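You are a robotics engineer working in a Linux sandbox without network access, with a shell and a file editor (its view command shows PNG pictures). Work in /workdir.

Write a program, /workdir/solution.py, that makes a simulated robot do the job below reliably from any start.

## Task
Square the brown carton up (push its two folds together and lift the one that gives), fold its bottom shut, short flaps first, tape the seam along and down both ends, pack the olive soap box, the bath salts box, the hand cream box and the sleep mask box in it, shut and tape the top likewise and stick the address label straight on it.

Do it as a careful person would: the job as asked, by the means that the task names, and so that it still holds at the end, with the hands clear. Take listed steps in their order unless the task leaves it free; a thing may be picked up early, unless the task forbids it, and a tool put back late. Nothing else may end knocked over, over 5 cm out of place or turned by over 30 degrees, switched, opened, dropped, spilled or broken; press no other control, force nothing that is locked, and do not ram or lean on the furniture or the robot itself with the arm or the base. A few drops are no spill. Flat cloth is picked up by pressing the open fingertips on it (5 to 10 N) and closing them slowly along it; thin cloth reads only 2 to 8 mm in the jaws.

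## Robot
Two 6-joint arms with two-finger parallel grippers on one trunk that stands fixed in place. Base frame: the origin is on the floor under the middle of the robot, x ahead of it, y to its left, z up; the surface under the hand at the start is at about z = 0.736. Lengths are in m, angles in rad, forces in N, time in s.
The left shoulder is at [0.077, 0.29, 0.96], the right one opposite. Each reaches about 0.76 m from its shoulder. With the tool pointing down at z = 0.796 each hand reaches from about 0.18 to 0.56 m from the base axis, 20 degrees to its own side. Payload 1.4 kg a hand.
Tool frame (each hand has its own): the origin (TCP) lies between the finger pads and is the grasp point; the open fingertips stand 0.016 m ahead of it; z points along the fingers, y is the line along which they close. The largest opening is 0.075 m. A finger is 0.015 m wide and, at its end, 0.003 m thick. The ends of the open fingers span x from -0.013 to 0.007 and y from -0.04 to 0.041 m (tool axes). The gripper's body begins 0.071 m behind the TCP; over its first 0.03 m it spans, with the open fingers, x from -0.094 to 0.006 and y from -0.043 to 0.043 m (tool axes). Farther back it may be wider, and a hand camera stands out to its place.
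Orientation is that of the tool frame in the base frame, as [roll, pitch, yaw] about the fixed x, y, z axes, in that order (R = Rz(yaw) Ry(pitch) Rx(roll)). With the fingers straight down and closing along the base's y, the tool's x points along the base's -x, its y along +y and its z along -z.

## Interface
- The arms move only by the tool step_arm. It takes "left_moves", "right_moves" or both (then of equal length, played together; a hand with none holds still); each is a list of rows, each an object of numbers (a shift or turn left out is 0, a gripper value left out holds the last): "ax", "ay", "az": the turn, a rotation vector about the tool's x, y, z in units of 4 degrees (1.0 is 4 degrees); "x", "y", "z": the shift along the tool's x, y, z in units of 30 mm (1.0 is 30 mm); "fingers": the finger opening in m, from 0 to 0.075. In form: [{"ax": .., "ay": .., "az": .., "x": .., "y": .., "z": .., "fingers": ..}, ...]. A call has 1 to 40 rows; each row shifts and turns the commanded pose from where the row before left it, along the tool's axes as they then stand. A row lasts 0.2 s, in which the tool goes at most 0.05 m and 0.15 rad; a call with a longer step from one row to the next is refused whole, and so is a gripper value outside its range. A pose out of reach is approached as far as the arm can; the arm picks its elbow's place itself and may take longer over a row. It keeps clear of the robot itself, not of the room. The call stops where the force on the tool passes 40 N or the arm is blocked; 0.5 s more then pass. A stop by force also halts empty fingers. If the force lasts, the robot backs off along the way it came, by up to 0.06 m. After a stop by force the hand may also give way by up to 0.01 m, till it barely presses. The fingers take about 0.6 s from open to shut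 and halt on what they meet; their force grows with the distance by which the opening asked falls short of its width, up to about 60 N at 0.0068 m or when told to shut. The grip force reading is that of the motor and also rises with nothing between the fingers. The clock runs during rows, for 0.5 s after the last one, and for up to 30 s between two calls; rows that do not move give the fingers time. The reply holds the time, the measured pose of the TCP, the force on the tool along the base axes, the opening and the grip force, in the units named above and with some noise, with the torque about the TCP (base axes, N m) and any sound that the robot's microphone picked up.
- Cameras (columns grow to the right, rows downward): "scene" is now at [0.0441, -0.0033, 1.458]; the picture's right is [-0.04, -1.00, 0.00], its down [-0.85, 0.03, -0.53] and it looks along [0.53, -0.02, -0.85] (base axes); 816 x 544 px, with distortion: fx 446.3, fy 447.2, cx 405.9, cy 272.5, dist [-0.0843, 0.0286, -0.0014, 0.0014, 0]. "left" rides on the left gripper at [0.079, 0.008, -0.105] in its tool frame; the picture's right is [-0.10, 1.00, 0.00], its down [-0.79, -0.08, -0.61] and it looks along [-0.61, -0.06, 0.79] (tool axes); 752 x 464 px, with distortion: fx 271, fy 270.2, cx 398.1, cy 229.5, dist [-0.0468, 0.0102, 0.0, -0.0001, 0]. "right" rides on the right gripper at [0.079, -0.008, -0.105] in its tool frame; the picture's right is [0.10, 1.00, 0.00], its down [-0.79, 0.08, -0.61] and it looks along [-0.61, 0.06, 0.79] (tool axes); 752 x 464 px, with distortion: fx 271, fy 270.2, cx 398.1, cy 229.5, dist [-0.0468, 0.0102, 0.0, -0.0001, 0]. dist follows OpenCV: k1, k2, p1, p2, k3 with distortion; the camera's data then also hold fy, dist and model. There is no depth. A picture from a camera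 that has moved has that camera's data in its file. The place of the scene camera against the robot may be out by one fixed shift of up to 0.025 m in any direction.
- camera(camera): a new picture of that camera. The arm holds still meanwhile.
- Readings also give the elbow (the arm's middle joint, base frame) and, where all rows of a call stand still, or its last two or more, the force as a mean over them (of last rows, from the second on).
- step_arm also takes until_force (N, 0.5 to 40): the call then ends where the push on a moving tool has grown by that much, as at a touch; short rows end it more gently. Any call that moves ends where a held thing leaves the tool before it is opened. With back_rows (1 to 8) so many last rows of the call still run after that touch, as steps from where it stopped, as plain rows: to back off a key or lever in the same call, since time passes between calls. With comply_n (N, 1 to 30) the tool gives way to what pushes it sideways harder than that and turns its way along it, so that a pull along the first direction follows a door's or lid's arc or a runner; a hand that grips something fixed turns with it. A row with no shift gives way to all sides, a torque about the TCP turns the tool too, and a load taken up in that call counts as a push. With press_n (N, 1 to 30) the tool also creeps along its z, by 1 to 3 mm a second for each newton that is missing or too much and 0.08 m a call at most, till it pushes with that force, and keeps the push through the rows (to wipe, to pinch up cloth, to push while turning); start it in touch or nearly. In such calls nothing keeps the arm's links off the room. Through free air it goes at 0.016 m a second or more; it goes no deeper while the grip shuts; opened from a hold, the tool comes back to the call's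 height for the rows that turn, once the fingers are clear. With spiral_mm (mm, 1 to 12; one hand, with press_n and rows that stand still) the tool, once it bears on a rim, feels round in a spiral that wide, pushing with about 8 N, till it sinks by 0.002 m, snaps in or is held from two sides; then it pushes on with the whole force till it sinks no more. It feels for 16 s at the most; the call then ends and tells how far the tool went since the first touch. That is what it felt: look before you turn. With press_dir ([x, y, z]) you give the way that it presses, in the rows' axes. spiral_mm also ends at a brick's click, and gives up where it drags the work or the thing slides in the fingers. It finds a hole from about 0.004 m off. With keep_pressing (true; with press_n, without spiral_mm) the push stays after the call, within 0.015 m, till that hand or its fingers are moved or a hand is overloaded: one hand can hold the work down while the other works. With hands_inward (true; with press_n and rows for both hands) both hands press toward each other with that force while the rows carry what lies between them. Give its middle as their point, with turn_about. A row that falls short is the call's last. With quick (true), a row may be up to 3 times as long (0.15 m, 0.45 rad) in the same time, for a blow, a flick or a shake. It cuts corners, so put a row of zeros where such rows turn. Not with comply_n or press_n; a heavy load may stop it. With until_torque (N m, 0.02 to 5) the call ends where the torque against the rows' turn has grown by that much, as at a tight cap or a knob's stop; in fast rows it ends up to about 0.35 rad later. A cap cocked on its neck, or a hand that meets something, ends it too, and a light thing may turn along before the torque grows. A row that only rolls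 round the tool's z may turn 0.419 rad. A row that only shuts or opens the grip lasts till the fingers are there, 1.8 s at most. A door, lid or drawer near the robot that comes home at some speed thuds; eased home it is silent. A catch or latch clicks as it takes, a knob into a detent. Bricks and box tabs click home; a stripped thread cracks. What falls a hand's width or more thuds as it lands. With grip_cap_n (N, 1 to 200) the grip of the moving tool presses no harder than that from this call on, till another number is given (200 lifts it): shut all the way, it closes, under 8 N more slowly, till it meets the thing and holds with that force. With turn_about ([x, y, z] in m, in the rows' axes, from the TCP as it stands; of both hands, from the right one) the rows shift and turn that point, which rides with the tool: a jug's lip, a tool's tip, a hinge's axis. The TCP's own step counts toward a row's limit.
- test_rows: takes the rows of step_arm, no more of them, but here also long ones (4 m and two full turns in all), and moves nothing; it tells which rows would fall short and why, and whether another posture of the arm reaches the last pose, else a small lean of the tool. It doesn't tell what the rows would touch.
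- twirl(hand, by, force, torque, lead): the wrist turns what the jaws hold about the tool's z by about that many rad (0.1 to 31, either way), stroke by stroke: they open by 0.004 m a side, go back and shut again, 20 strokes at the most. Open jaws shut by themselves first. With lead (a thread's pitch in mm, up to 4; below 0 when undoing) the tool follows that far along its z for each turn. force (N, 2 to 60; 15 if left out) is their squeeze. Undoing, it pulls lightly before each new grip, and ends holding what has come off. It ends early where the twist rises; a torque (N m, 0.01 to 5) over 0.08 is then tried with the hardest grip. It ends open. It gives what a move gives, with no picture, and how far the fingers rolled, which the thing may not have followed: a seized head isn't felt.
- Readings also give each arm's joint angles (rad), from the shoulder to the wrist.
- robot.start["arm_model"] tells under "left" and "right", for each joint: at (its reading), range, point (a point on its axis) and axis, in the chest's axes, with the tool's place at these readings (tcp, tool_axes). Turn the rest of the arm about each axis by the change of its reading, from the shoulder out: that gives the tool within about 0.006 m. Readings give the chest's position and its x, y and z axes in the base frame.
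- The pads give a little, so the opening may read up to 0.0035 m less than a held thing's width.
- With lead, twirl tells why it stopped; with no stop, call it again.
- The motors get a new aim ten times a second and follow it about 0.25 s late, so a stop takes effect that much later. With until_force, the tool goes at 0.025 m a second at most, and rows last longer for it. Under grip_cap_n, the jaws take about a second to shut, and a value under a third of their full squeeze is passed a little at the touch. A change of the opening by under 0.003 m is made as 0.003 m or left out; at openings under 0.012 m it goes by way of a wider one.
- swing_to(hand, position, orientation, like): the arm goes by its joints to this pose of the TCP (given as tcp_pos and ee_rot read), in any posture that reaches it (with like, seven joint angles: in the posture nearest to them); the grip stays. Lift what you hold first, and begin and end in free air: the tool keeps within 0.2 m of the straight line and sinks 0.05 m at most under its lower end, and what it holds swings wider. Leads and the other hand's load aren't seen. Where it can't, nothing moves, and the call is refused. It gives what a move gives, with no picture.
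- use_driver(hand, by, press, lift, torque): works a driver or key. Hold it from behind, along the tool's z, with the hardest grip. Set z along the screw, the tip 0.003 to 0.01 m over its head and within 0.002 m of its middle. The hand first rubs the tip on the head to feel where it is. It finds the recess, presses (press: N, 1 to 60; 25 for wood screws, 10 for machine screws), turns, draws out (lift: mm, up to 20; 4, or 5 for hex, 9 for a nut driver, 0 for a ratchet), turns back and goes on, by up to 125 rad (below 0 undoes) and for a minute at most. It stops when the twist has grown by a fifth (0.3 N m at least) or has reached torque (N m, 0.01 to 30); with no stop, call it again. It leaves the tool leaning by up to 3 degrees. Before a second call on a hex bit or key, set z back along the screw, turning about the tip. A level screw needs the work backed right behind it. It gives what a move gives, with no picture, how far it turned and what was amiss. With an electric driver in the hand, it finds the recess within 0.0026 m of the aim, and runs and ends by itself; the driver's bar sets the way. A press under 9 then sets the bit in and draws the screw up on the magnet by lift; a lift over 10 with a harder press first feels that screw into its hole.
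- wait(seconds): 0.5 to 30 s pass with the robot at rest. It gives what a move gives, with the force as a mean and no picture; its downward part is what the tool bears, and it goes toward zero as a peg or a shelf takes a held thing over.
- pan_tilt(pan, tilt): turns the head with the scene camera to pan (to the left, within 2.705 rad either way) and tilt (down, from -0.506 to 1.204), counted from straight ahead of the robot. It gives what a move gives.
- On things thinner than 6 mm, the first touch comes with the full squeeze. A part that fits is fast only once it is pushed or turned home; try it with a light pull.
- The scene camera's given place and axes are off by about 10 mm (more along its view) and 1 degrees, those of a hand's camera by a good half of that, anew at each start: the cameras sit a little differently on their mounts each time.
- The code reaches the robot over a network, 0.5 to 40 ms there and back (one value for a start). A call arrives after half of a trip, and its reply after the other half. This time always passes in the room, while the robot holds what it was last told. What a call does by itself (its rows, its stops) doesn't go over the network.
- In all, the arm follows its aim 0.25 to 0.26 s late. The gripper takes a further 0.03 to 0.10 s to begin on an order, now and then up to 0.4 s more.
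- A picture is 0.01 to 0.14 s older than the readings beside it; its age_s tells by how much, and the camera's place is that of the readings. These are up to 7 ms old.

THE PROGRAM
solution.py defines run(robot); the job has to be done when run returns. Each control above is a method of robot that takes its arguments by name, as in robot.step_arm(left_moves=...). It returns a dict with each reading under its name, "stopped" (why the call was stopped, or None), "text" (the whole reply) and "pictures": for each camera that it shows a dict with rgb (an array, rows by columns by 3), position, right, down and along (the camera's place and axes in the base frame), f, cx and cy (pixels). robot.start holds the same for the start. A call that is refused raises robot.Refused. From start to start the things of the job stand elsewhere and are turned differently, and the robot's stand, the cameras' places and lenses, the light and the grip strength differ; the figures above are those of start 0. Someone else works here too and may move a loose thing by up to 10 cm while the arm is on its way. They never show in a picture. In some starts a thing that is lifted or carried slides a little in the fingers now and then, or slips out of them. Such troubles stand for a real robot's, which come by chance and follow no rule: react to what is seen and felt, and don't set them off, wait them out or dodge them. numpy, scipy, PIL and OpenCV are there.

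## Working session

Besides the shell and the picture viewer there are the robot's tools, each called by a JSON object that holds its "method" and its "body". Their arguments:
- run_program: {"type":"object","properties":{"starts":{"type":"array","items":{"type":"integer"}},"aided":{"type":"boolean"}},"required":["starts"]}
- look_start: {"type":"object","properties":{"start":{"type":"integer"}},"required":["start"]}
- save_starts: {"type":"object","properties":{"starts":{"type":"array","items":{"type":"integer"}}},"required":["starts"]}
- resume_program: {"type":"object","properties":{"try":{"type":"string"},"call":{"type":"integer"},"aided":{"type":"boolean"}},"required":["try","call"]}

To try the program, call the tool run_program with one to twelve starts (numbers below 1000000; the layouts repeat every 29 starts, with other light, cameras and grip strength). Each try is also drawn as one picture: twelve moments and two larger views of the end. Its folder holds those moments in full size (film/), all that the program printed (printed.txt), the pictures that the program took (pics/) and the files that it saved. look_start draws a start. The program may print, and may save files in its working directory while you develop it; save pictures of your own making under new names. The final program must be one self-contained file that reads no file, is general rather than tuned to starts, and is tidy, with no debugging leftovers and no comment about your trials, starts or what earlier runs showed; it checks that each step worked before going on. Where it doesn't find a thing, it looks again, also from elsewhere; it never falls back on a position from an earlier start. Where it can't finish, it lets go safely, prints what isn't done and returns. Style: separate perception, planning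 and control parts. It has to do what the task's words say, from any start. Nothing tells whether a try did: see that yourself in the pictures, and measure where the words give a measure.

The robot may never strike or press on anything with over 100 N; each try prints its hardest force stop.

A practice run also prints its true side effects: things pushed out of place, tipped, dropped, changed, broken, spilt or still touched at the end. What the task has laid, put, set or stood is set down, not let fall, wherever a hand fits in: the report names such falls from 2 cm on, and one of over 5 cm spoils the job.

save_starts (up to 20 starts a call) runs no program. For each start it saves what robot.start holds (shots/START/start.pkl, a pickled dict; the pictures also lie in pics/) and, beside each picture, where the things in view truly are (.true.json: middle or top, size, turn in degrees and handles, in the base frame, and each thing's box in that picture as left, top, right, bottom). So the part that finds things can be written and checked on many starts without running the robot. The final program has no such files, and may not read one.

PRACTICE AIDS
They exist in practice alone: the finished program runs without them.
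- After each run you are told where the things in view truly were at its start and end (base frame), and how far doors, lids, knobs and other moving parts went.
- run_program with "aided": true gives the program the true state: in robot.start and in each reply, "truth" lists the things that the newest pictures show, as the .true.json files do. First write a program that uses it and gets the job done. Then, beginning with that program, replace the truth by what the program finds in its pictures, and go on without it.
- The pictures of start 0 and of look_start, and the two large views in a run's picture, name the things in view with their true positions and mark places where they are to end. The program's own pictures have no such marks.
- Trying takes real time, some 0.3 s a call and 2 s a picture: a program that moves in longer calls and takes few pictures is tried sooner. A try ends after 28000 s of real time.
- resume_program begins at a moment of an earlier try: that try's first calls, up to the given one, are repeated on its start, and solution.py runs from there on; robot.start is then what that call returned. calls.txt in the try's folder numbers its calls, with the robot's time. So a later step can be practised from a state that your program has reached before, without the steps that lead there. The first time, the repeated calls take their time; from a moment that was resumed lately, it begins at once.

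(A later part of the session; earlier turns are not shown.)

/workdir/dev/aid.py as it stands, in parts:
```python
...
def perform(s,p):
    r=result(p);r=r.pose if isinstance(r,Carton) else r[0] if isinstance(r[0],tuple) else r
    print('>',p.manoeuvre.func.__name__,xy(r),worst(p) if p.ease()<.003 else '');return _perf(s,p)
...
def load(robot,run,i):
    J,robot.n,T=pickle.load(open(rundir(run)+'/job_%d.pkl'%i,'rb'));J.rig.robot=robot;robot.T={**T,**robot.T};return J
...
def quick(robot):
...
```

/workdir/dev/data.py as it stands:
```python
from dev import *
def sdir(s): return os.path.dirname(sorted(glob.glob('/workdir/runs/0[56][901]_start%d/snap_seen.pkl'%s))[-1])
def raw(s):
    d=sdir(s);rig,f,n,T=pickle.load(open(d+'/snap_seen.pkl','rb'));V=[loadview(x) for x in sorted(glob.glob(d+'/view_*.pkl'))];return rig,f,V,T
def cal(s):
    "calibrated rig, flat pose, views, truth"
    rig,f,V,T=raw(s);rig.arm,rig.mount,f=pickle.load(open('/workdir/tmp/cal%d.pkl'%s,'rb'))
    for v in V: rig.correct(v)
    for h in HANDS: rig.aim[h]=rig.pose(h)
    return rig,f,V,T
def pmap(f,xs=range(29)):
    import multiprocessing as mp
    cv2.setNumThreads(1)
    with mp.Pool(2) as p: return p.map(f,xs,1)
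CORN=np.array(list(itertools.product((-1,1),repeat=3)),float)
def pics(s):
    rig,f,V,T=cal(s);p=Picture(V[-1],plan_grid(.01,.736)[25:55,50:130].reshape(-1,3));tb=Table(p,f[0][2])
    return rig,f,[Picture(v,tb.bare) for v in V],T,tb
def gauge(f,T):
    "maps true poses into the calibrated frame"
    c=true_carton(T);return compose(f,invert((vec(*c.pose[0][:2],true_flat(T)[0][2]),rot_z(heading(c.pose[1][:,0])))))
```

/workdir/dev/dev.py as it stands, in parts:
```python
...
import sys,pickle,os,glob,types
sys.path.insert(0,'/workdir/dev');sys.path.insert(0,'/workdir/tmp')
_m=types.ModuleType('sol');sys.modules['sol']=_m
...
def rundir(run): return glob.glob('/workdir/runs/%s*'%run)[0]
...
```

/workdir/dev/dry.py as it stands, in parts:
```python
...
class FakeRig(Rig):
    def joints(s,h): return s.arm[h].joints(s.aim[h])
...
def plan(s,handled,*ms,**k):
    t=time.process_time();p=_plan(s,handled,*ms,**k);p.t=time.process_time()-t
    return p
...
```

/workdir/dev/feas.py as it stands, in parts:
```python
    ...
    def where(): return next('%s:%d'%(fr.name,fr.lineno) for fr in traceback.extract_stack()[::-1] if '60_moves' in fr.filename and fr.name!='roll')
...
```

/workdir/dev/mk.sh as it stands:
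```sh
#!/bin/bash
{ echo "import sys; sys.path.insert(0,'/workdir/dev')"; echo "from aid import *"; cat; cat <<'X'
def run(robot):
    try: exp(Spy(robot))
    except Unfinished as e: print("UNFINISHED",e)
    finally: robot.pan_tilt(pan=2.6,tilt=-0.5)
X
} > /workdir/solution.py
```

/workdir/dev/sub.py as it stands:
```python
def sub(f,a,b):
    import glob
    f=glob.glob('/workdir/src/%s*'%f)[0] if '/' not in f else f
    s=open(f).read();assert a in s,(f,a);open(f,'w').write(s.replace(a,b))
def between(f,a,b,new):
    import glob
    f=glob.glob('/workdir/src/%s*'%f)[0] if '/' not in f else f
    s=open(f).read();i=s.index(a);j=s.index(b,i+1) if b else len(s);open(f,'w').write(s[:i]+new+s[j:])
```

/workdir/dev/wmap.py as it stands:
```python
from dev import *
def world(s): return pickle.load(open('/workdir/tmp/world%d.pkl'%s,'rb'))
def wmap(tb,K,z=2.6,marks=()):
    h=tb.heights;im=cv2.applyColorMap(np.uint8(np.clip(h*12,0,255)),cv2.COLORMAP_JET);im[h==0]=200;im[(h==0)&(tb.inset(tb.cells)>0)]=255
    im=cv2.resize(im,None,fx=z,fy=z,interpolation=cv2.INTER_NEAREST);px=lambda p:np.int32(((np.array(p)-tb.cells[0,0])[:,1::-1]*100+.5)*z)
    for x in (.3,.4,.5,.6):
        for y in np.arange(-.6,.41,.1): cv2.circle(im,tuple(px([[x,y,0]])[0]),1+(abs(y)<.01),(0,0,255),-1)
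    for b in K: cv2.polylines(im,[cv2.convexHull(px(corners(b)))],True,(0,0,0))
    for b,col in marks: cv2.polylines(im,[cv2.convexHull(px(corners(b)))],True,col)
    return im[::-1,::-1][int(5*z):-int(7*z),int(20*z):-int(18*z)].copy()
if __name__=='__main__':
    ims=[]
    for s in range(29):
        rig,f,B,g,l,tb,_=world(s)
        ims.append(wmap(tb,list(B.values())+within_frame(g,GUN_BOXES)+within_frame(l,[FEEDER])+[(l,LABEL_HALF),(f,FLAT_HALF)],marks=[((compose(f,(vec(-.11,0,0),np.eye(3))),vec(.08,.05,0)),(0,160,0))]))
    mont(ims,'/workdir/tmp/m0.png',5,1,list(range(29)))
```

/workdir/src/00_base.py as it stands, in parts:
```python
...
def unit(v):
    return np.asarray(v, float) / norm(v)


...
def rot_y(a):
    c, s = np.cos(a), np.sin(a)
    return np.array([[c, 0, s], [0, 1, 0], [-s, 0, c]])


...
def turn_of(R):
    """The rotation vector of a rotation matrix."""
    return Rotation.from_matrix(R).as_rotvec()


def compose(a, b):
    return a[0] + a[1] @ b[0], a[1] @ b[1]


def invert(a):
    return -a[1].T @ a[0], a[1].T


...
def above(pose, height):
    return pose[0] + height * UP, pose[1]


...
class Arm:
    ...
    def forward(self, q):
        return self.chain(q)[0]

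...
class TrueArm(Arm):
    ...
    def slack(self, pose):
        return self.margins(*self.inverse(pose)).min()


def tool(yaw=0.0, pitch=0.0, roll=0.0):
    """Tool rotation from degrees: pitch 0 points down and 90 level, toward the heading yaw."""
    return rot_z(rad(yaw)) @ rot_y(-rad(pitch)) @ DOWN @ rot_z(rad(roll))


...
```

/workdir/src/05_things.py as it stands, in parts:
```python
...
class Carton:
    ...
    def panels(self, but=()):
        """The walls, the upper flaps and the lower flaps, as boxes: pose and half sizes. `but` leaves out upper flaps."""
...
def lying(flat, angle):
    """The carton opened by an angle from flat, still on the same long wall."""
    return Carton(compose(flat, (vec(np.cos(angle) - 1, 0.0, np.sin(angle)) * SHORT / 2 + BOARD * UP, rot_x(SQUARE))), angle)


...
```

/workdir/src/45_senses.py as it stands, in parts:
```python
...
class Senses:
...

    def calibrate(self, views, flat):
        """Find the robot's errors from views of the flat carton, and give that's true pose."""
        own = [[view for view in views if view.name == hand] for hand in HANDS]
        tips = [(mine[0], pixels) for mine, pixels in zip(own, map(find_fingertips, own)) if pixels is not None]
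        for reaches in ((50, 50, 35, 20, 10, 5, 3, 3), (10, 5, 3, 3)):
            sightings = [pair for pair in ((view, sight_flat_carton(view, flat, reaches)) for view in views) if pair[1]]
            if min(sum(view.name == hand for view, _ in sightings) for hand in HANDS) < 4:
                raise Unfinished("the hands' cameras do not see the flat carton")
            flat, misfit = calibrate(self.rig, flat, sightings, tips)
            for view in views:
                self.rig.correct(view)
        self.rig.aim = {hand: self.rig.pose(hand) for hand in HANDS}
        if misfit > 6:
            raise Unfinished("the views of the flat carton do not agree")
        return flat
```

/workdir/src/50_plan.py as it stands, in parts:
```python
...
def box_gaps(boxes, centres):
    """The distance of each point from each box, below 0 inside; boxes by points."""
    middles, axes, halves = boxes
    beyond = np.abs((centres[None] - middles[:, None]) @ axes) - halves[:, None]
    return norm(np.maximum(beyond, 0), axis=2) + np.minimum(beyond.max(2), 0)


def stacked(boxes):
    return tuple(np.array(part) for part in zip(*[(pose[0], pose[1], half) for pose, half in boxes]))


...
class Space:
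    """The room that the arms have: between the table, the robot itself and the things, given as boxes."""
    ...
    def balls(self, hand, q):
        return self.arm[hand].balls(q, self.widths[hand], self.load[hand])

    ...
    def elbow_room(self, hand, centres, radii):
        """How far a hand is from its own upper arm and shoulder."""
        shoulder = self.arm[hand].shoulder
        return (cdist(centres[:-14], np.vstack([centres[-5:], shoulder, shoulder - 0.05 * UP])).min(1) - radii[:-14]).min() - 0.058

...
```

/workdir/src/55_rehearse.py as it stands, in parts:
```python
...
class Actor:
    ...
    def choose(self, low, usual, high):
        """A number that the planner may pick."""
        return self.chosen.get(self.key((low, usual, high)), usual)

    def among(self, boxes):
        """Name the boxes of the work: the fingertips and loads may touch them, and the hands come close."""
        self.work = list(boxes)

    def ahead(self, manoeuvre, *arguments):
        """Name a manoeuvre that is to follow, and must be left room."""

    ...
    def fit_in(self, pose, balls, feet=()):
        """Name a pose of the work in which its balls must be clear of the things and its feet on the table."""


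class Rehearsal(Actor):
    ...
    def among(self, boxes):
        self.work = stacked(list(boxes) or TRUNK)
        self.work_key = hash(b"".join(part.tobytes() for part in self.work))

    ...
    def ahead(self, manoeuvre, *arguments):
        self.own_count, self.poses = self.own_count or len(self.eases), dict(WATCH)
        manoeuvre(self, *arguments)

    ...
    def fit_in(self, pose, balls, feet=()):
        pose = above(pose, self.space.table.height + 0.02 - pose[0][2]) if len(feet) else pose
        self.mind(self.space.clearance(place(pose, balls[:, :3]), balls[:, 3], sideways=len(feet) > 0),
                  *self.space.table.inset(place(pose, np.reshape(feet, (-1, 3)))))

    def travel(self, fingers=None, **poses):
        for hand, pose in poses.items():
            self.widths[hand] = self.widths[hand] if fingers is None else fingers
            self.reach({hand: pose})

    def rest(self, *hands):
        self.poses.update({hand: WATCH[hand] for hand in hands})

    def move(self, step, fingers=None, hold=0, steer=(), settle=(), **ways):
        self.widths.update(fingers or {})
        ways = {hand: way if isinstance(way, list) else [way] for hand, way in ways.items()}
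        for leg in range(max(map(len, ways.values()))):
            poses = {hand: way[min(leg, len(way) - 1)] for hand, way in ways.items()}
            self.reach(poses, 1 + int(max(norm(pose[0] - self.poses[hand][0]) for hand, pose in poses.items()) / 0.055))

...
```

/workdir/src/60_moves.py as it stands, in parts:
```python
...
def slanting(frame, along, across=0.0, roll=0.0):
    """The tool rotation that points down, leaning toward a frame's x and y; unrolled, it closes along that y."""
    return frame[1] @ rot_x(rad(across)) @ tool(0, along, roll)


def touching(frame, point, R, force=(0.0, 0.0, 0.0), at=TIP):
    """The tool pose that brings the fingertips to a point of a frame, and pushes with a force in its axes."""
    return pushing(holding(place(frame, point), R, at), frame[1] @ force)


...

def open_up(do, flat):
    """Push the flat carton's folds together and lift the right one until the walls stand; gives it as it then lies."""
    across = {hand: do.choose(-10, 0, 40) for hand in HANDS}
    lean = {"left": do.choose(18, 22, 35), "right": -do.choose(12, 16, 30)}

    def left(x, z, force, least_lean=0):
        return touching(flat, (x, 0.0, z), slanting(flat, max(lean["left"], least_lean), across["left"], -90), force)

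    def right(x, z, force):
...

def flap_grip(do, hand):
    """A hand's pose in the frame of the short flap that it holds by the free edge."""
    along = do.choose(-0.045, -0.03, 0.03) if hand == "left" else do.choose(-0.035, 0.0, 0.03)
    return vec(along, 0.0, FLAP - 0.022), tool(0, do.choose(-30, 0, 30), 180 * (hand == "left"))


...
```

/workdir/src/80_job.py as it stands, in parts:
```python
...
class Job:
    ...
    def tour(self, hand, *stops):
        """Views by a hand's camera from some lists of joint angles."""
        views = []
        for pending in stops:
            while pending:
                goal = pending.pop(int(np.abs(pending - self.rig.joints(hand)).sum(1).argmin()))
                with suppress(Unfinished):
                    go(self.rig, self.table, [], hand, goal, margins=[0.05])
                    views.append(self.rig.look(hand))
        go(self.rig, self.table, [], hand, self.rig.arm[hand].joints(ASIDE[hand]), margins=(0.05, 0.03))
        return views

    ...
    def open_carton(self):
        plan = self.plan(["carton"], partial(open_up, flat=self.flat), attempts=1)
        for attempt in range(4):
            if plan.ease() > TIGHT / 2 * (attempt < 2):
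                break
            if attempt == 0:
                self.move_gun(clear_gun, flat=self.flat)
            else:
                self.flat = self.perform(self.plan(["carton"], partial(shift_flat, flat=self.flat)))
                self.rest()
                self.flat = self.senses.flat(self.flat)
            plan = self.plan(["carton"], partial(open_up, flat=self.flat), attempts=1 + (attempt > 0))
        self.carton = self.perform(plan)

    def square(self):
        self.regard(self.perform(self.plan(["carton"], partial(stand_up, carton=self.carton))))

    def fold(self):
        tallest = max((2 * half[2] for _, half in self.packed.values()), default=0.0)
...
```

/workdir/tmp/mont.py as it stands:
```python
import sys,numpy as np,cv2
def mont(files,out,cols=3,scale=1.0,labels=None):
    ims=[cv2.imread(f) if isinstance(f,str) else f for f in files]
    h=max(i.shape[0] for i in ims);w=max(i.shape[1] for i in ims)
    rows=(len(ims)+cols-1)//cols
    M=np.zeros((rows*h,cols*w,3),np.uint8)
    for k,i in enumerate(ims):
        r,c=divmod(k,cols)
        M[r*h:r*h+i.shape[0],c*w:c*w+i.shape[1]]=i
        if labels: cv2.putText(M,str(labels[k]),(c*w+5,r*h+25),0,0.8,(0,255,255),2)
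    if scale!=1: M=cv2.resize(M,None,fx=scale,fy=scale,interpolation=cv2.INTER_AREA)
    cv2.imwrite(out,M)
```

```bash
cd /workdir && python3 - <<'E'
import sys;sys.path.insert(0,'/workdir/dev')
from sub import *
between('60','def open_up(','def flap_grip','''def open_up(do, flat, rises=(0.005, 0.005)):
    """Push the flat carton's folds together and lift the right one until the walls stand; gives it as it then lies.

    It gives only if both pushes meet the seams of its folds. So each hand leans and stands on one finger, which
    holds the other one higher by its `rise`."""
    across = {hand: do.choose(-10, 0, 35) for hand in HANDS}
    leans = {"left": (do.choose(22, 25, 32), 32), "right": (do.choose(22, 25, 32), do.choose(12, 16, 30))}
    opening = {hand: rise / np.sin(rad(leans[hand][0])) / np.cos(rad(across[hand])) - 0.003 for hand, rise in zip(HANDS, rises)}

    def tip(hand, x, z, force, progress=0.0, spread=1):
        R = slanting(flat, SIDE[hand] * np.interp(progress, (40, 75), leans[hand]), across[hand], -90)
        return touching(flat, (x, 0.0, z), R, force, TIP - spread * SIDE[hand] * opening[hand] / 2 * Y)

    def beside(gap, z, push=0.0, down=0.0, spread=0):
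        return {hand: tip(hand, -SIDE[hand] * (0.192 + gap), z, (SIDE[hand] * push, 0, -down), 0, spread) for hand in HANDS}

    def lift(angle, radius, force):
        x, _, z = vec((LONG - SHORT) / 2, 0.0, BOARD) + rot_y(-rad(angle)) @ (radius, 0.0, -0.008 * angle / 88)
        push = -force * unit((x + FLAT_HALF[0], 0.0, z))
        do.among(lying(flat, rad(angle)).panels() if angle > 70 else [])
        do.move(0.008, left=tip("left", -0.192, BOARD, (-push[0], 0, -2 - force / 20), angle), right=tip("right", x, z, push, angle))
        return x, z

    do.among([(above(flat, FLAT_HALF[2]), FLAT_HALF)])
    do.fit_in(flat, np.zeros((1, 4)), [(-0.21, -0.02, 0.0), (0.21, -0.02, 0.0)])
    do.travel(0.0, **beside(0.011, 0.03))
    flat = do.see("flat", flat)
    do.move(0.015, settle=HANDS, **beside(0.011, 0.022))
    do.move(0.006, **beside(0.011, 0.001, 0, 2))
    do.move(0.004, **beside(0.001, 0.001, 8, 3))
    do.move(0.004, opening, hold=3, **beside(0, BOARD, 0, 4, 1))
    do.move(0.004, **beside(0, BOARD, 10, 3, 1))
    lift(7, 0.162, 10)
    span = do.see("span", 2 * FLAT_HALF[0])
    for stage in ((7, 0.162, 27), (15, 0.162, 27), (28, 0.162, 10)):
        lift(*stage)
    if do.see("span", span - 0.01) > span - 0.005:
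        lift(2, 0.162, 10)
        do.move(0.008, **beside(0, BOARD, 0, 0, 1))
        do.move(0.015, **beside(0.02, 0.03, 0, 0, 1))
        return None
    for stage in ((40, 0.161, 4), (60, 0.159, 3), (75, 0.145, 1), (88, 0.14, 1)):
        x, z = lift(*stage)
    do.among([])
    do.move(0.012, right=tip("right", x + 0.125, z, (0, 0, 0), 88))
    do.move(0.02, left=[tip("left", -0.2, 0.008, (0, 0, 0), 88), tip("left", -0.21, 0.1, (0, 0, 0), 88)], right=tip("right", x + 0.125, z + 0.04, (0, 0, 0), 88))
    do.rest("right")
    carton = do.see("lying", lying(flat, rad(28)))
    do.ahead(lift_and_shear, carton, {hand: flap_grip(do, hand) for hand in HANDS})
    return carton


''')
sub('45','''    def calibrate(self''','''    def span(self, expected):
        """The distance between the hands' fingertips."""
        return norm(self.rig.where("left") - self.rig.where("right")) - sum(map(self.rig.width, HANDS)) / 2

    def calibrate(self''')
from feas import *
import pickle
def trace(run):
    f=open(rundir(run)+'/trace.pkl','rb');o=[]
    try:
        while 1:o.append(pickle.load(f))
    except EOFError: return o
import aid
for s in (0,14):
    tr=trace('062_start%d'%s)[-1];print(tr['where'],[l for l in tr['text'].split('\n') if 'meet' in l or 'joint ang' in l])
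    J=pickle.load(open(rundir('062_start%d'%s)+'/job_1.pkl','rb'))[0];rig=J.rig;sp=Space(rig,J.table,[])
    q=rig.arm['left'].joints(tr['pose']['left']);c,r=rig.arm['left'].balls(q,0)
    g=box_gaps(stacked(TRUNK),c)-r;print(q,tr['pose']['left'][0],g.min(1),g.argmin(1),len(r),c[g.argmin(1)],'self',sp.elbow_room('left',c,r))
    q=rig.arm['left'].joints(tr['aim']['left']);print('goal',q)
E
grep -h "meet" runs/*/printed.txt | cut -c1-220 | sort | uniq | head -20
```

```text
lift_and_shear:108 ['left_joint angles: [1.264, 0.866, 0.0, 1.696, -0.082, 2.168, -0.651]', "left hand out of reach, approached as far as the arm can: row 1 (row 1: the arm would meet the robot's body; short by 0.041 m and 0.14 rad)", 'right_joint angles: [-0.593, -0.218, 0.0, 1.827, 1.375, 1.553, -1.337]']
[ 1.2617  0.8664  1.6982 -0.0444  2.1773 -0.7204] [ 0.3296 -0.1392  0.7808] [0.0278 0.0254 0.1495] [39 49 49] 54 [[ 0.2037 -0.1344  0.8976]
 [ 0.1345  0.0819  1.1305]
 [ 0.1345  0.0819  1.1305]] self 0.23638861392709948
goal [ 1.2583  0.904   1.7101  0.0457  2.1359 -0.7037]
carry:368 ['left_joint angles: [1.215, 0.387, 0.0, 2.379, -0.766, 2.491, 0.545]', "left hand out of reach, approached as far as the arm can: row 13 (row 13: the arm would meet the robot's body; short by 0.007 m and 0.052 rad)", 'right_joint angles: [-0.632, -0.257, 0.0, 1.852, 1.314, 1.543, -1.391]']
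[ 1.2001  0.383   2.3802 -0.6821  2.4677  0.5531] [ 0.3345 -0.0493  0.8667] [0.0284 0.0486 0.0959] [36 48 49] 54 [[ 0.1934 -0.028   0.8197]
 [ 0.1374  0.1389  1.1782]
 [ 0.1186  0.1874  1.2006]] self 0.1973420269498865
goal [ 1.2705  0.4457  2.4155 -0.8592  2.5504  0.6544]
  #111 right hand out of reach, approached as far as the arm can: row 4 (row 4: the arm would meet the robot's body; short by 0.007 m and 0.0 rad)
  #134 left hand out of reach, approached as far as the arm can: row 30 (row 30: the arm would meet the robot's body; short by 0.037 m and 0.07 rad)
  #136 left hand out of reach, approached as far as the arm can: row 9 (row 9: the arm would meet the other arm; short by 0.011 m and 0.07 rad)
  #243 left hand out of reach, approached as far as the arm can: row 13 (row 13: the arm would meet the robot's body; short by 0.007 m and 0.052 rad)
  #251 right hand out of reach, approached as far as the arm can: row 6 (row 6: the arm would meet the other arm; short by 0.007 m and 0.017 rad) | heard: rip
  #257 right hand out of reach, approached as far as the arm can: row 1 (row 1: the arm would meet the other arm; short by 0.006 m and 0.017 rad) | the left forearm leant on something, up to 6 N
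  #74 left hand out of reach, approached as far as the arm can: row 6 (row 6: the arm would meet the other arm; short by 0.012 m and 0.122 rad)
  #80 right hand out of reach, approached as far as the arm can: row 22 (row 22: the arm would meet the robot's body; short by 0.017 m and 0.07 rad)
  #82 left hand out of reach, approached as far as the arm can: row 1 (row 1: the arm would meet the robot's body; short by 0.041 m and 0.14 rad)
  #83 right hand out of reach, approached as far as the arm can: row 1 (row 1: the arm would meet the robot's body; short by 0.026 m and 0.122 rad)
  #84 right hand out of reach, approached as far as the arm can: row 8 (row 8: the arm would meet the other arm; short by 0.005 m and 0.0 rad)
  #86 right hand out of reach, approached as far as the arm can: row 1 (row 1: the arm would meet the other arm; short by 0.041 m and 0.14 rad)
  #86 right hand out of reach, approached as far as the arm can: row 1 (row 1: the arm would meet the robot's body; short by 0.029 m and 0.122 rad)
  #88 right hand out of reach, approached as far as the arm can: row 1 (row 1: the arm would meet the other arm; short by 0.027 m and 0.087 rad)
#105 t=110.3 l p[ 0.2908 -0.1565  0.9089] e[ -33.4 -188.7    7.8] a[-82.9  70.1  21.9] F[-0.8 -3.1  0.4] w0.0 ["left hand out of reach, approached as far as the arm can: row 6 (row 6: the arm would meet the robot's body;
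#107 t=111.0 l p[ 0.2908 -0.1566  0.9089] e[-126.1 -251.3   -9.8] a[-99.9 120.1  38.1] F[-0.9 -2.   2.3] w0.0 ["left hand out of reach, approached as far as the arm can: row 1 (row 1: the arm would meet the robot's body;
#109 t=111.8 l p[ 0.2946 -0.1545  0.9085] e[  74.6 -604.5  -91.5] a[-61.5 -45.7  -5.1] F[-0.8 -3.   1.2] w0.0 ["left hand out of reach, approached as far as the arm can: row 1 (row 1: the arm would meet the robot's body;
left hand would fall short: row 31 (row 31: the arm would meet the other arm; short by 0.006 m and 0.017 rad; another posture of the arm reaches the last pose) ['stopped', 'left hand would fall short', 'truth', 'pictures
```

```bash
cd /workdir && cat >> dev/dev.py <<'E'
def trace(run):
    f=open(rundir(run)+'/trace.pkl','rb');o=[]
    try:
        while 1:o.append(pickle.load(f))
    except EOFError: return o
E
python3 - <<'E'
import sys;sys.path.insert(0,'/workdir/dev')
from sub import *
sub('80','''        self.carton = self.perform(plan)

    def square''','''        self.carton = self.perform(plan)
        for rises in ((0.0035, 0.0062), (0.006, 0.0035), (0.0062, 0.0062), (0.003, 0.004)):
            if self.carton is None:
                self.carton = self.perform(self.plan(["carton"], partial(open_up, flat=self.flat, rises=rises)))

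    def square''')
E
dev/mk.sh <<'E'
def exp(robot):
    J=quick(robot);rig=J.rig
    if os.getcwd().endswith('start0'):
        rng=np.random.default_rng(0);D=[];TB=stacked(TRUNK);sp=Space(rig,J.table,[])
        def rq(h):
            while 1:
                p=(rng.uniform((.15,-.45,.76),(.6,.45,1.1)),tool(rng.uniform(-130,130),rng.uniform(-10,75),rng.uniform(-120,120)))
                if rig.arm[h].slack(p)>.1 and rig.arm[h].joints(p)[2]>.4: return NOMINAL[h].joints(p)
        def rows(h,q):
            q0=NOMINAL[h].joints(rig.sent[h]);Q=[q0+(q-q0)*(1-(1-t)**1.6) for t in np.linspace(0,1,41)];o=[]
            for a,b in zip(Q,Q[1:]):
                s,R=compose(invert(NOMINAL[h].forward(a)),NOMINAL[h].forward(b));o.append(dict(zip(("x","y","z","ax","ay","az"),np.r_[s/.03,deg(turn_of(R))/4].tolist())))
            return o,Q
        for k in range(300):
            while 1:
                if k<180:
                    h=HANDS[k%2];qs={h:rq(h)};c,r=NOMINAL[h].balls(qs[h],OPEN);g=min((box_gaps(TB,c)-r).min(),sp.elbow_room(h,c,r))
                    if -.015<g<.02: break
                else:
                    qs={h:rq(h) for h in HANDS};B=[NOMINAL[h].balls(qs[h],OPEN) for h in HANDS]
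                    if -.025<between(*[(c[20:],r[20:]) for c,r in B])<.005 and min((box_gaps(TB,c)-r).min() for c,r in B)>.04: break
            R={h:rows(h,q) for h,q in qs.items()}
            try: t=robot.robot.test_rows(**{h+'_moves':R[h][0] for h in R})['text']
            except robot.Refused as e: t='refused'
            robot.n+=1;D.append(({h:R[h][1] for h in R},t))
        pickle.dump((D,rig.arm,{h:NOMINAL[h].joints(rig.sent[h]) for h in HANDS}),open('guard.pkl','wb'))
    J.open_carton();J.rest(ASIDE)
E
```

```text
(no output)
```

{"method": "run_program", "body": {"starts": [0,2,7,24], "aided": true}}

```text
start 0: the program ran to its end; ended at 63 s after 336 calls; force stops 0; side effects: none; picture: runs/066_start0/film.png
truly, at the start (base frame, m): brown carton middle [0.432, -0.17, 0.738], turned -104.0 degrees; olive soap box middle [0.35, 0.076, 0.752], turned 108.0 degrees; brown carton inside top [0.389, -0.159, 0.82], turned -104.0 degrees; bath salts box middle [0.347, 0.195, 0.757], turned -50.0 degrees; hand cream box middle [0.48, 0.068, 0.752], turned -93.0 degrees; sleep mask box middle [0.474, 0.229, 0.75], turned -176.0 degrees; address label middle [0.607, 0.041, 0.811], turned -107.0 degrees; brown carton left bottom flap middle [0.355, -0.119, 0.745], turned to 0.0 degrees (shut 90.0, open 0.0); brown carton front bottom flap middle [0.343, -0.148, 0.738], turned to 0.0 degrees (shut 90.0, open 0.0); brown carton left wall middle [0.439, -0.14, 0.745], turned to 2.0 degrees (shut 90.0, open 0.0); brown carton back bottom flap middle [0.305, -0.303, 0.747], turned to 0.0 degrees (shut 90.0, open 0.0); brown carton back wall middle [0.394, -0.325, 0.747], turned to 178.0 degrees (shut 90.0, open 0.0); brown carton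 left top flap middle [0.524, -0.161, 0.745], turned to 0.0 degrees (shut 90.0, open 0.0); brown carton front top flap middle [0.521, -0.192, 0.738], turned to 0.0 degrees (shut 90.0, open 0.0); brown carton back top flap middle [0.482, -0.347, 0.747], turned to 0.0 degrees (shut 90.0, open 0.0); twine spool middle [0.457, 0.327, 0.778], turned -95.0 degrees
truly, at the end (base frame, m): brown carton middle [0.429, -0.166, 0.738], turned -102.0 degrees; brown carton inside top [0.385, -0.157, 0.82], turned -102.0 degrees; hand cream box middle [0.48, 0.068, 0.752], turned -93.0 degrees; address label middle [0.607, 0.041, 0.811], turned -107.0 degrees; brown carton right bottom flap middle [0.304, -0.327, 0.771], turned to -0.0 degrees (shut 90.0, open 0.0); brown carton back bottom flap middle [0.309, -0.289, 0.808], turned to -0.0 degrees (shut 90.0, open 0.0); note pad middle [0.351, -0.738, 0.742], turned -103.0 degrees; brown carton right wall middle [0.39, -0.346, 0.771], turned to 24.3 degrees (shut 90.0, open 0.0); brown carton back wall middle [0.398, -0.308, 0.808], turned to 155.7 degrees (shut 90.0, open 0.0); red tape gun middle [0.449, -0.53, 0.765], turned 14.0 degrees; brown carton right top flap middle [0.475, -0.364, 0.771], turned to -0.1 degrees (shut 90.0, open 0.0); brown carton back top flap middle [0.487, -0.328, 0.808], turned to 0.0 degrees (shut 90.0, open 0.0)
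truly, parts that move: brown carton left bottom flap turns from 90 (shut) to 0 (open) degrees: 0 at the start, -0.2 to 0 on the way, -0.2 at the end; brown carton front bottom flap turns from 90 (shut) to 0 (open) degrees: 0 at the start, 0 to 0.5 on the way, 0.5 at the end; brown carton left wall turns from 90 (shut) to 0 (open) degrees: 2 at the start, 2 to 84.7 on the way, 24.3 at the end; brown carton back bottom flap turns from 90 (shut) to 0 (open) degrees: 0 at the start, 0 to 0 on the way, -0 at the end; brown carton back wall turns from 90 (shut) to 0 (open) degrees: 178 at the start, 95.3 to 178 on the way, 155.7 at the end; brown carton left top flap turns from 90 (shut) to 0 (open) degrees: 0 at the start, 0 to 0.1 on the way, 0.1 at the end; brown carton front top flap turns from 90 (shut) to 0 (open) degrees: 0 at the start, 0 to 0 on the way, 0 at the end; brown carton back top flap turns from 90 (shut) to 0 (open) degrees: 0 at the start, 0 to 0 on the way, 0 at the end
> open_up (0.42 -0.24 -104) 
#312 flat d[0 0 0] r[0 0 0]
#333 lying d[-1 -5 2] r[0 2 0] th24 up[0 0 0 0] lo[0 0 0 0]

start 2: the program ran to its end; ended at 55 s after 36 calls; force stops 0; side effects: none; picture: runs/066_start2/film.png
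truly, at the start (base frame, m): brown carton middle [0.534, -0.117, 0.742], turned -97.0 degrees; olive soap box middle [0.438, 0.153, 0.756], turned 140.0 degrees; brown carton inside top [0.489, -0.112, 0.824], turned -97.0 degrees; bath salts box middle [0.462, 0.265, 0.761], turned -42.0 degrees; hand cream box middle [0.529, 0.102, 0.756], turned -77.0 degrees; sleep mask box middle [0.625, 0.31, 0.754], turned -54.0 degrees; address label middle [0.644, 0.173, 0.816], turned -111.0 degrees; brown carton left bottom flap middle [0.451, -0.077, 0.749], turned to 0.0 degrees (shut 90.0, open 0.0); brown carton front bottom flap middle [0.443, -0.106, 0.742], turned to 0.0 degrees (shut 90.0, open 0.0); twine spool middle [0.523, 0.396, 0.783], turned -86.0 degrees; brown carton back bottom flap middle [0.423, -0.265, 0.752], turned to 0.0 degrees (shut 90.0, open 0.0); brown carton left wall middle [0.537, -0.087, 0.749], turned to 2.0 degrees (shut 90.0, open 0.0); brown carton right bottom flap middle [0.423, -0.295, 0.745], turned to -0.0 degrees (shut 90.0, open 0.0); label feeder middle [0.668, 0.164, 0.778], turned -111.0 degrees; brown carton back wall middle [0.514, -0.276, 0.752], turned to 178.0 degrees (shut 90.0, open 0.0); brown carton left top flap middle [0.624, -0.098, 0.749], turned to 0.0 degrees (shut 90.0, open 0.0)
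truly, at the end (base frame, m): brown carton middle [0.536, -0.103, 0.742], turned -97.0 degrees; brown carton inside top [0.492, -0.097, 0.824], turned -97.0 degrees; hand cream box middle [0.529, 0.102, 0.756], turned -77.0 degrees; address label middle [0.644, 0.173, 0.816], turned -111.0 degrees; brown carton right bottom flap middle [0.427, -0.276, 0.772], turned to -0.0 degrees (shut 90.0, open 0.0); brown carton back bottom flap middle [0.428, -0.239, 0.805], turned to 0.0 degrees (shut 90.0, open 0.0)
truly, parts that move: brown carton left bottom flap turns from 90 (shut) to 0 (open) degrees: 0 at the start, 0 to 0 on the way, -0 at the end; brown carton front bottom flap turns from 90 (shut) to 0 (open) degrees: 0 at the start, 0 to 0 on the way, 0 at the end; brown carton back bottom flap turns from 90 (shut) to 0 (open) degrees: 0 at the start, 0 to 0 on the way, 0 at the end; brown carton left wall turns from 90 (shut) to 0 (open) degrees: 2 at the start, 2 to 79.8 on the way, 21.6 at the end; brown carton right bottom flap turns from 90 (shut) to 0 (open) degrees: -0 at the start, -0 to -0 on the way, -0 at the end; brown carton back wall turns from 90 (shut) to 0 (open) degrees: 178 at the start, 100.2 to 178 on the way, 158.4 at the end; brown carton left top flap turns from 90 (shut) to 0 (open) degrees: 0 at the start, 0 to 0 on the way, 0 at the end; brown carton front top flap turns from 90 (shut) to 0 (open) degrees: 0 at the start, 0 to 0.1 on the way, 0 at the end
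> open_up (0.53 -0.19 -97) 
#12 flat d[0 0 0] r[0 0 0]
#33 lying d[-11 -8 -1] r[0 0 0] th22 up[0 0 0 0] lo[0 0 0 0]

start 7: the program ran to its end; ended at 96 s after 80 calls; force stops 1, the hardest at 40 N; side effects: none; picture: runs/066_start7/film.png
truly, at the start (base frame, m): brown carton middle [0.39, -0.135, 0.744], turned -87.0 degrees; olive soap box middle [0.34, 0.112, 0.756], turned 162.0 degrees; brown carton inside top [0.345, -0.138, 0.826], turned -87.0 degrees; bath salts box middle [0.647, 0.137, 0.761], turned -68.0 degrees; hand cream box middle [0.493, 0.272, 0.756], turned 65.0 degrees; sleep mask box middle [0.347, 0.201, 0.754], turned -9.0 degrees; address label middle [0.444, 0.111, 0.817], turned -92.0 degrees; brown carton left bottom flap middle [0.301, -0.11, 0.751], turned to 0.0 degrees (shut 90.0, open 0.0); brown carton left wall middle [0.388, -0.105, 0.751], turned to 2.0 degrees (shut 90.0, open 0.0); brown carton front bottom flap middle [0.299, -0.14, 0.744], turned to 0.0 degrees (shut 90.0, open 0.0); label feeder middle [0.47, 0.11, 0.78], turned -92.0 degrees; twine spool middle [0.428, 0.365, 0.784], turned -88.0 degrees; brown carton left top flap middle [0.476, -0.101, 0.751], turned to 0.0 degrees (shut 90.0, open 0.0); brown carton front top flap middle [0.481, -0.131, 0.744], turned to 0.0 degrees (shut 90.0, open 0.0); brown carton back bottom flap middle [0.306, -0.3, 0.754], turned to 0.0 degrees (shut 90.0, open 0.0); brown carton back wall middle [0.398, -0.295, 0.754], turned to 178.0 degrees (shut 90.0, open 0.0)
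truly, at the end (base frame, m): brown carton middle [0.388, -0.137, 0.744], turned -87.0 degrees; olive soap box middle [0.34, 0.112, 0.756], turned 162.0 degrees; brown carton inside top [0.343, -0.14, 0.826], turned -87.0 degrees; bath salts box middle [0.647, 0.137, 0.761], turned -68.0 degrees; address label middle [0.444, 0.111, 0.817], turned -92.0 degrees; brown carton right wall middle [0.399, -0.327, 0.747], turned to 2.0 degrees (shut 90.0, open 0.0); brown carton left wall middle [0.386, -0.107, 0.751], turned to 2.0 degrees (shut 90.0, open 0.0); brown carton left bottom flap middle [0.298, -0.112, 0.751], turned to 0.0 degrees (shut 90.0, open 0.0); brown carton back wall middle [0.397, -0.297, 0.754], turned to 178.0 degrees (shut 90.0, open 0.0); brown carton right bottom flap middle [0.311, -0.332, 0.747], turned to -0.0 degrees (shut 90.0, open 0.0); brown carton left top flap middle [0.473, -0.102, 0.751], turned to 0.0 degrees (shut 90.0, open 0.0); brown carton front bottom flap middle [0.296, -0.143, 0.744], turned to 0.0 degrees (shut 90.0, open 0.0); brown carton back top flap middle [0.488, -0.292, 0.754], turned to 0.0 degrees (shut 90.0, open 0.0); brown carton back bottom flap middle [0.306, -0.302, 0.754], turned to 0.0 degrees (shut 90.0, open 0.0); label feeder middle [0.47, 0.11, 0.78], turned -92.0 degrees; brown carton front top flap middle [0.479, -0.132, 0.744], turned to 0.0 degrees (shut 90.0, open 0.0)
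truly, parts that move: brown carton left bottom flap turns from 90 (shut) to 0 (open) degrees: 0 at the start, 0 to 0 on the way, 0 at the end; brown carton left wall turns from 90 (shut) to 0 (open) degrees: 2 at the start, 2 to 2 on the way, 2 at the end; brown carton front bottom flap turns from 90 (shut) to 0 (open) degrees: 0 at the start, 0 to 0 on the way, 0 at the end; brown carton left top flap turns from 90 (shut) to 0 (open) degrees: 0 at the start, 0 to 0 on the way, 0 at the end; brown carton front top flap turns from 90 (shut) to 0 (open) degrees: 0 at the start, 0 to 0 on the way, 0 at the end; brown carton back bottom flap turns from 90 (shut) to 0 (open) degrees: 0 at the start, 0 to 0 on the way, 0 at the end; brown carton back wall turns from 90 (shut) to 0 (open) degrees: 178 at the start, 178 to 178 on the way, 178 at the end; brown carton back top flap turns from 90 (shut) to 0 (open) degrees: 0 at the start, 0 to 0 on the way, 0 at the end
> clear_gun (0.54 -0.53 27) 
#11 gun d[5 0 0] r[0 0 1]
#23 gun d[-1 -6 0] r[0 0 -1]
> shift_flat (0.40 -0.24 -88) 
#30 flat d[0 0 0] r[0 0 0]
#44 flat d[-9 2 0] r[0 0 1]
> open_up (0.40 -0.22 -87) 
#51 flat d[0 0 0] r[0 0 0]
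> open_up (0.40 -0.22 -87) 
#72 flat d[-2 -1 0] r[0 0 1]
  #77 stopped in row 3 (left hand): the force on the tool passed its limit at 40 N (the readings are from after the stop); the commanded pose is now the measured one
UNFINISHED an arm was stopped: stopped in row 3 (left hand): the force on the tool passed its limit at 40 N (the readings are from after the stop); the commanded pose is now the measured one

start 24: the program ran to its end; ended at 143 s after 117 calls; force stops 0; side effects: none; picture: runs/066_start24/film.png
truly, at the start (base frame, m): brown carton middle [0.478, -0.053, 0.74], turned -90.0 degrees; olive soap box middle [0.36, 0.19, 0.752], turned -108.0 degrees; brown carton inside top [0.433, -0.053, 0.821], turned -90.0 degrees; bath salts box middle [0.41, 0.337, 0.757], turned -178.0 degrees; hand cream box middle [0.483, 0.135, 0.752], turned -180.0 degrees; sleep mask box middle [0.51, 0.289, 0.75], turned -109.0 degrees; address label middle [0.593, 0.156, 0.813], turned -90.0 degrees; brown carton left bottom flap middle [0.39, -0.023, 0.746], turned to 0.0 degrees (shut 90.0, open 0.0); brown carton front bottom flap middle [0.386, -0.053, 0.74], turned to 0.0 degrees (shut 90.0, open 0.0); brown carton left wall middle [0.478, -0.023, 0.746], turned to 2.0 degrees (shut 90.0, open 0.0); brown carton back bottom flap middle [0.386, -0.213, 0.749], turned to 0.0 degrees (shut 90.0, open 0.0); twine spool middle [0.459, 0.407, 0.784], turned -90.0 degrees; brown carton right bottom flap middle [0.39, -0.243, 0.743], turned to -0.0 degrees (shut 90.0, open 0.0); brown carton back wall middle [0.477, -0.213, 0.749], turned to 178.0 degrees (shut 90.0, open 0.0); brown carton left top flap middle [0.565, -0.024, 0.746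], turned to 0.0 degrees (shut 90.0, open 0.0); brown carton front top flap middle [0.569, -0.054, 0.74], turned to 0.0 degrees (shut 90.0, open 0.0)
truly, at the end (base frame, m): brown carton middle [0.429, -0.052, 0.74], turned -89.0 degrees; olive soap box middle [0.36, 0.19, 0.752], turned -108.0 degrees; brown carton inside top [0.384, -0.053, 0.821], turned -89.0 degrees; hand cream box middle [0.483, 0.135, 0.752], turned -180.0 degrees; sleep mask box middle [0.51, 0.289, 0.75], turned -109.0 degrees; address label middle [0.593, 0.156, 0.813], turned -90.0 degrees; note pad middle [0.446, -0.663, 0.744], turned -98.0 degrees; brown carton right bottom flap middle [0.346, -0.239, 0.771], turned to 0.0 degrees (shut 90.0, open 0.0); brown carton back bottom flap middle [0.341, -0.202, 0.805], turned to 0.1 degrees (shut 90.0, open 0.0); red tape gun middle [0.507, -0.497, 0.767], turned 6.0 degrees
truly, parts that move: brown carton left bottom flap turns from 90 (shut) to 0 (open) degrees: 0 at the start, -0.1 to 0 on the way, -0 at the end; brown carton front bottom flap turns from 90 (shut) to 0 (open) degrees: 0 at the start, 0 to 0.5 on the way, 0.3 at the end; brown carton left wall turns from 90 (shut) to 0 (open) degrees: 2 at the start, 2 to 82 on the way, 22.5 at the end; brown carton back bottom flap turns from 90 (shut) to 0 (open) degrees: 0 at the start, 0 to 0.1 on the way, 0.1 at the end; brown carton right bottom flap turns from 90 (shut) to 0 (open) degrees: -0 at the start, -0 to 0.1 on the way, 0 at the end; brown carton back wall turns from 90 (shut) to 0 (open) degrees: 178 at the start, 98 to 178 on the way, 157.5 at the end; brown carton left top flap turns from 90 (shut) to 0 (open) degrees: 0 at the start, 0 to 0 on the way, 0 at the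 end; brown carton front top flap turns from 90 (shut) to 0 (open) degrees: 0 at the start, 0 to 0.1 on the way, 0.1 at the end
> clear_gun (0.50 -0.51 4) 
#11 gun d[0 2 0] r[0 0 0]
#23 gun d[6 1 0] r[0 0 1]
> shift_flat (0.41 -0.16 -92) 
#30 flat d[0 0 0] r[0 0 0]
#44 flat d[-6 18 0] r[0 0 1]
> open_up (0.43 -0.15 -91) 
#51 flat d[0 0 0] r[0 0 0]
> open_up (0.43 -0.15 -91) 
#72 flat d[0 -3 0] r[0 0 1]
> open_up (0.43 -0.15 -91) 
#93 flat d[-5 -3 0] r[0 0 1]
#114 lying d[-2 -6 -4] r[0 1 0] th22 up[0 0 0 0] lo[0 0 0 0]
```

```bash
cd /workdir && for s in 7 24; do echo == $s; awk -F'[# ]' '($2>=54&&$2<=62)||($2>=75&&$2<=81)||($2>=96&&$2<=102)' runs/066_start$s/trace.txt | sed 's/ z\[.*th/ th/; s/\[0 0 0 0 0 0 0 0\]//; s/lag//g' | cut -c1-150; done; cat > tmp/g.py <<'E'
import sys;sys.path.insert(0,'/workdir/dev')
from aid import *
import re
D,arm,q0=pickle.load(open(rundir('066_start0')+'/guard.pkl','rb'));TB=stacked(TRUNK)
print(Counter(re.sub(r'[\d.]+','#',t)[:110] for _,t in D).most_common(12))
E
python3 tmp/g.py
```

```text
== 7
#54 open_up:91 l [1 1 -1] P[0 0 0] w0.0 r [1 0 -1] P[0 -1 2] w0.0 C[395 -226 749] y-88 th2 
#55 open_up:92 l [-2 5 3] P[4 -5 -9] w0.0 r [2 -1 -2] P[0 -1 0] w0.0 C[395 -226 749] y-88 th2 
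#56 open_up:93 l [-2 -1 4] P[3 -11 -8] w0.0 r [1 7 -1] P[-1 6 -1] w0.0 C[394 -223 749] y-88 th2 
#57 open_up:94 l [-2 -4 5] P[3 -2 -8] w9.7 r [2 -5 0] P[0 0 -3] w9.9 C[392 -231 750] y-86 th2 
#58 open_up:95 l [-3 -12 8] P[3 -10 -6] w10.4 r [3 3 2] P[-1 9 -2] w9.3 C[392 -225 751] y-86 th2 
#59 lift:84 l [-3 -11 8] P[3 -10 -5] w10.6 r [4 3 4] P[-1 9 -1] w9.1 C[392 -224 761] y-86 th2 
#60 lift:84 l [-3 -12 8] P[3 -27 -5] w11.8 r [5 5 7] P[-2 26 -3] w8.0 C[392 -224 762] y-86 th2 
#61 lift:84 l [-3 -12 8] P[3 -27 -5] w12.0 r [7 3 3] P[-2 26 -3] w8.0 C[393 -223 771] y-86 th2 
#62 lift:84 l [-3 -11 8] P[3 -11 -6] w12.0 r [8 -7 -2] P[-1 10 -1] w9.1 C[394 -220 785] y-86 th2 
#75 open_up:91 r [-1 0 0] P[0 0 1] w0.0 C[393 -224 749] y-86 th2 
#76 open_up:92 l [-6 5 3] P[5 -6 -11] w0.0 r [0 0 -1] P[0 0 -1] w0.0 C[393 -224 749] y-86 th2 
#77 open_up:93 l [-6 14 5] P[8 -18 -19] w0.0 r [-2 0 -1] P[0 8 -3] w0.0 C[392 -217 749] y-87 th2 
== 24
#54 open_up:91 r [0 1 -4] P[0 0 2] w0.0 C[429 -143 744] y-90 th2 
#55 open_up:92 l [-5 2 0] P[1 0 -2] w0.0 r [1 -1 5] P[0 0 -2] w0.0 C[429 -143 744] y-90 th2 
#56 open_up:93 l [-2 -4 2] P[0 -7 -4] w0.0 r [2 1 5] P[0 8 -5] w0.0 C[429 -142 745] y-90 th2 
#57 open_up:94 l [0 0 2] P[0 -1 -5] w9.2 r [2 -4 6] P[0 1 -6] w9.3 C[430 -142 748] y-90 th2 
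#58 open_up:95 l [-1 -2 2] P[0 -10 -4] w9.3 r [2 -2 6] P[0 11 -5] w9.3 C[430 -142 748] y-90 th2 
#59 lift:84 l [-1 -2 2] P[0 -10 -3] w9.1 r [5 -2 1] P[0 10 0] w9.2 C[431 -142 755] y-90 th2 
#60 lift:84 l [-2 -4 2] P[0 -26 -3] w7.9 r [7 0 6] P[0 26 -4] w8.0 C[432 -141 757] y-90 th2 
#61 lift:84 l [-2 -3 2] P[0 -26 -3] w7.6 r [8 -2 0] P[0 26 -3] w8.0 C[433 -140 764] y-90 th2 
#62 lift:84 l [-1 -2 2] P[0 -10 -3] w8.4 r [8 -12 -2] P[0 11 -2] w9.0 C[433 -138 781] y-89 th2 
#75 open_up:91 r [1 -1 3] P[0 0 0] w0.0 C[426 -142 744] y-89 th2 
#76 open_up:92 l [-3 1 -1] P[0 0 0] w0.0 r [0 -2 5] P[0 0 -2] w0.0 C[426 -142 744] y-89 th2 
#77 open_up:93 l [0 0 0] P[0 -7 -2] w0.0 r [-1 4 4] P[0 7 -3] w0.0 C[426 -138 744] y-89 th2 
#78 open_up:94 l [2 3 -1] P[0 0 -3] w5.7 r [0 0 7] P[0 0 -5] w11.7 C[427 -138 747] y-89 th2 
#79 open_up:95 l [1 1 0] P[0 -10 -2] w5.3 r [0 3 7] P[0 10 -4] w11.4 C[427 -138 747] y-89 th2 
#80 lift:84 l [1 1 0] P[0 -10 -1] w5.3 r [1 2 5] P[0 10 0] w11.3 C[428 -138 755] y-89 th2 
#81 lift:84 l [1 0 0] P[0 -26 -2] w4.0 r [3 4 8] P[0 26 -3] w10.0 C[428 -137 757] y-89 th2 
#96 open_up:91 l [-2 0 -2] P[0 1 2] w0.0 r [1 -1 5] P[0 0 0] w0.0 C[426 -137 744] y-89 th2 
#97 open_up:92 l [-3 3 1] P[1 -1 -3] w0.0 r [-2 -1 4] P[0 0 -1] w0.0 C[426 -137 744] y-89 th2 
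#98 open_up:93 l [0 -1 1] P[0 -8 -3] w0.0 r [-3 4 4] P[0 7 -3] w0.0 C[424 -134 745] y-89 th2 
#99 open_up:94 l [2 -3 3] P[0 0 -5] w10.8 r [3 -7 4] P[0 1 -4] w5.9 C[430 -140 744] y-89 th2 
#100 open_up:95 l [0 -12 6] P[1 -8 -4] w11.6 r [2 2 8] P[0 10 -4] w5.4 C[429 -134 745] y-89 th2 
#101 lift:84 l [0 -11 6] P[1 -8 -3] w11.6 r [5 2 6] P[0 9 -1] w5.4 C[431 -133 754] y-88 th2 
#102 lift:84 l [0 -13 7] P[0 -25 -3] w12.6 r [4 5 10] P[0 26 -3] w4.1 C[430 -132 756] y-89 th10 
[('every row is in reach', 200), ('left hand would fall short: row # (row #: the arm would meet the other arm; short by # m and # rad; another po', 22), ('right hand would fall short: row # (row #: the arm would meet the other arm; short by # m and # rad; another p', 7), ("right hand would fall short: row #, #, # (row #: the arm would meet the robot's body; short by # m and # rad; ", 5), ('right hand would fall short: row #, #, #, #, #, #, # (row #: the arm would meet the other arm; short by # m an', 5), ('left hand would fall short: row #, # (row #: the arm would meet the other arm; short by # m and # rad; another', 5), ('right hand would fall short: row #, # (row #: the arm would meet the other arm; short by # m and # rad; anothe', 5), ("right hand would fall short: row #, # (row #: the arm would meet the robot's body; short by # m and # rad; no ", 4), ('right hand would fall short: row #, #, #, # (row #: the arm would meet the other arm; short by # m and # rad; ', 4), ('right hand would fall short: row #, #, #, #, #, #, #, #, # (row #: the arm would meet the other arm; short by ', 3), ('right hand would fall short: row #, #, #, #, #, #, #, #, #, #, #, # (row #: the arm would meet the other arm; ', 3), ('right hand would fall short: row #, #, #, #, #, #, #, #, #, # (row #: the arm would meet the other arm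; short ', 3)]
```

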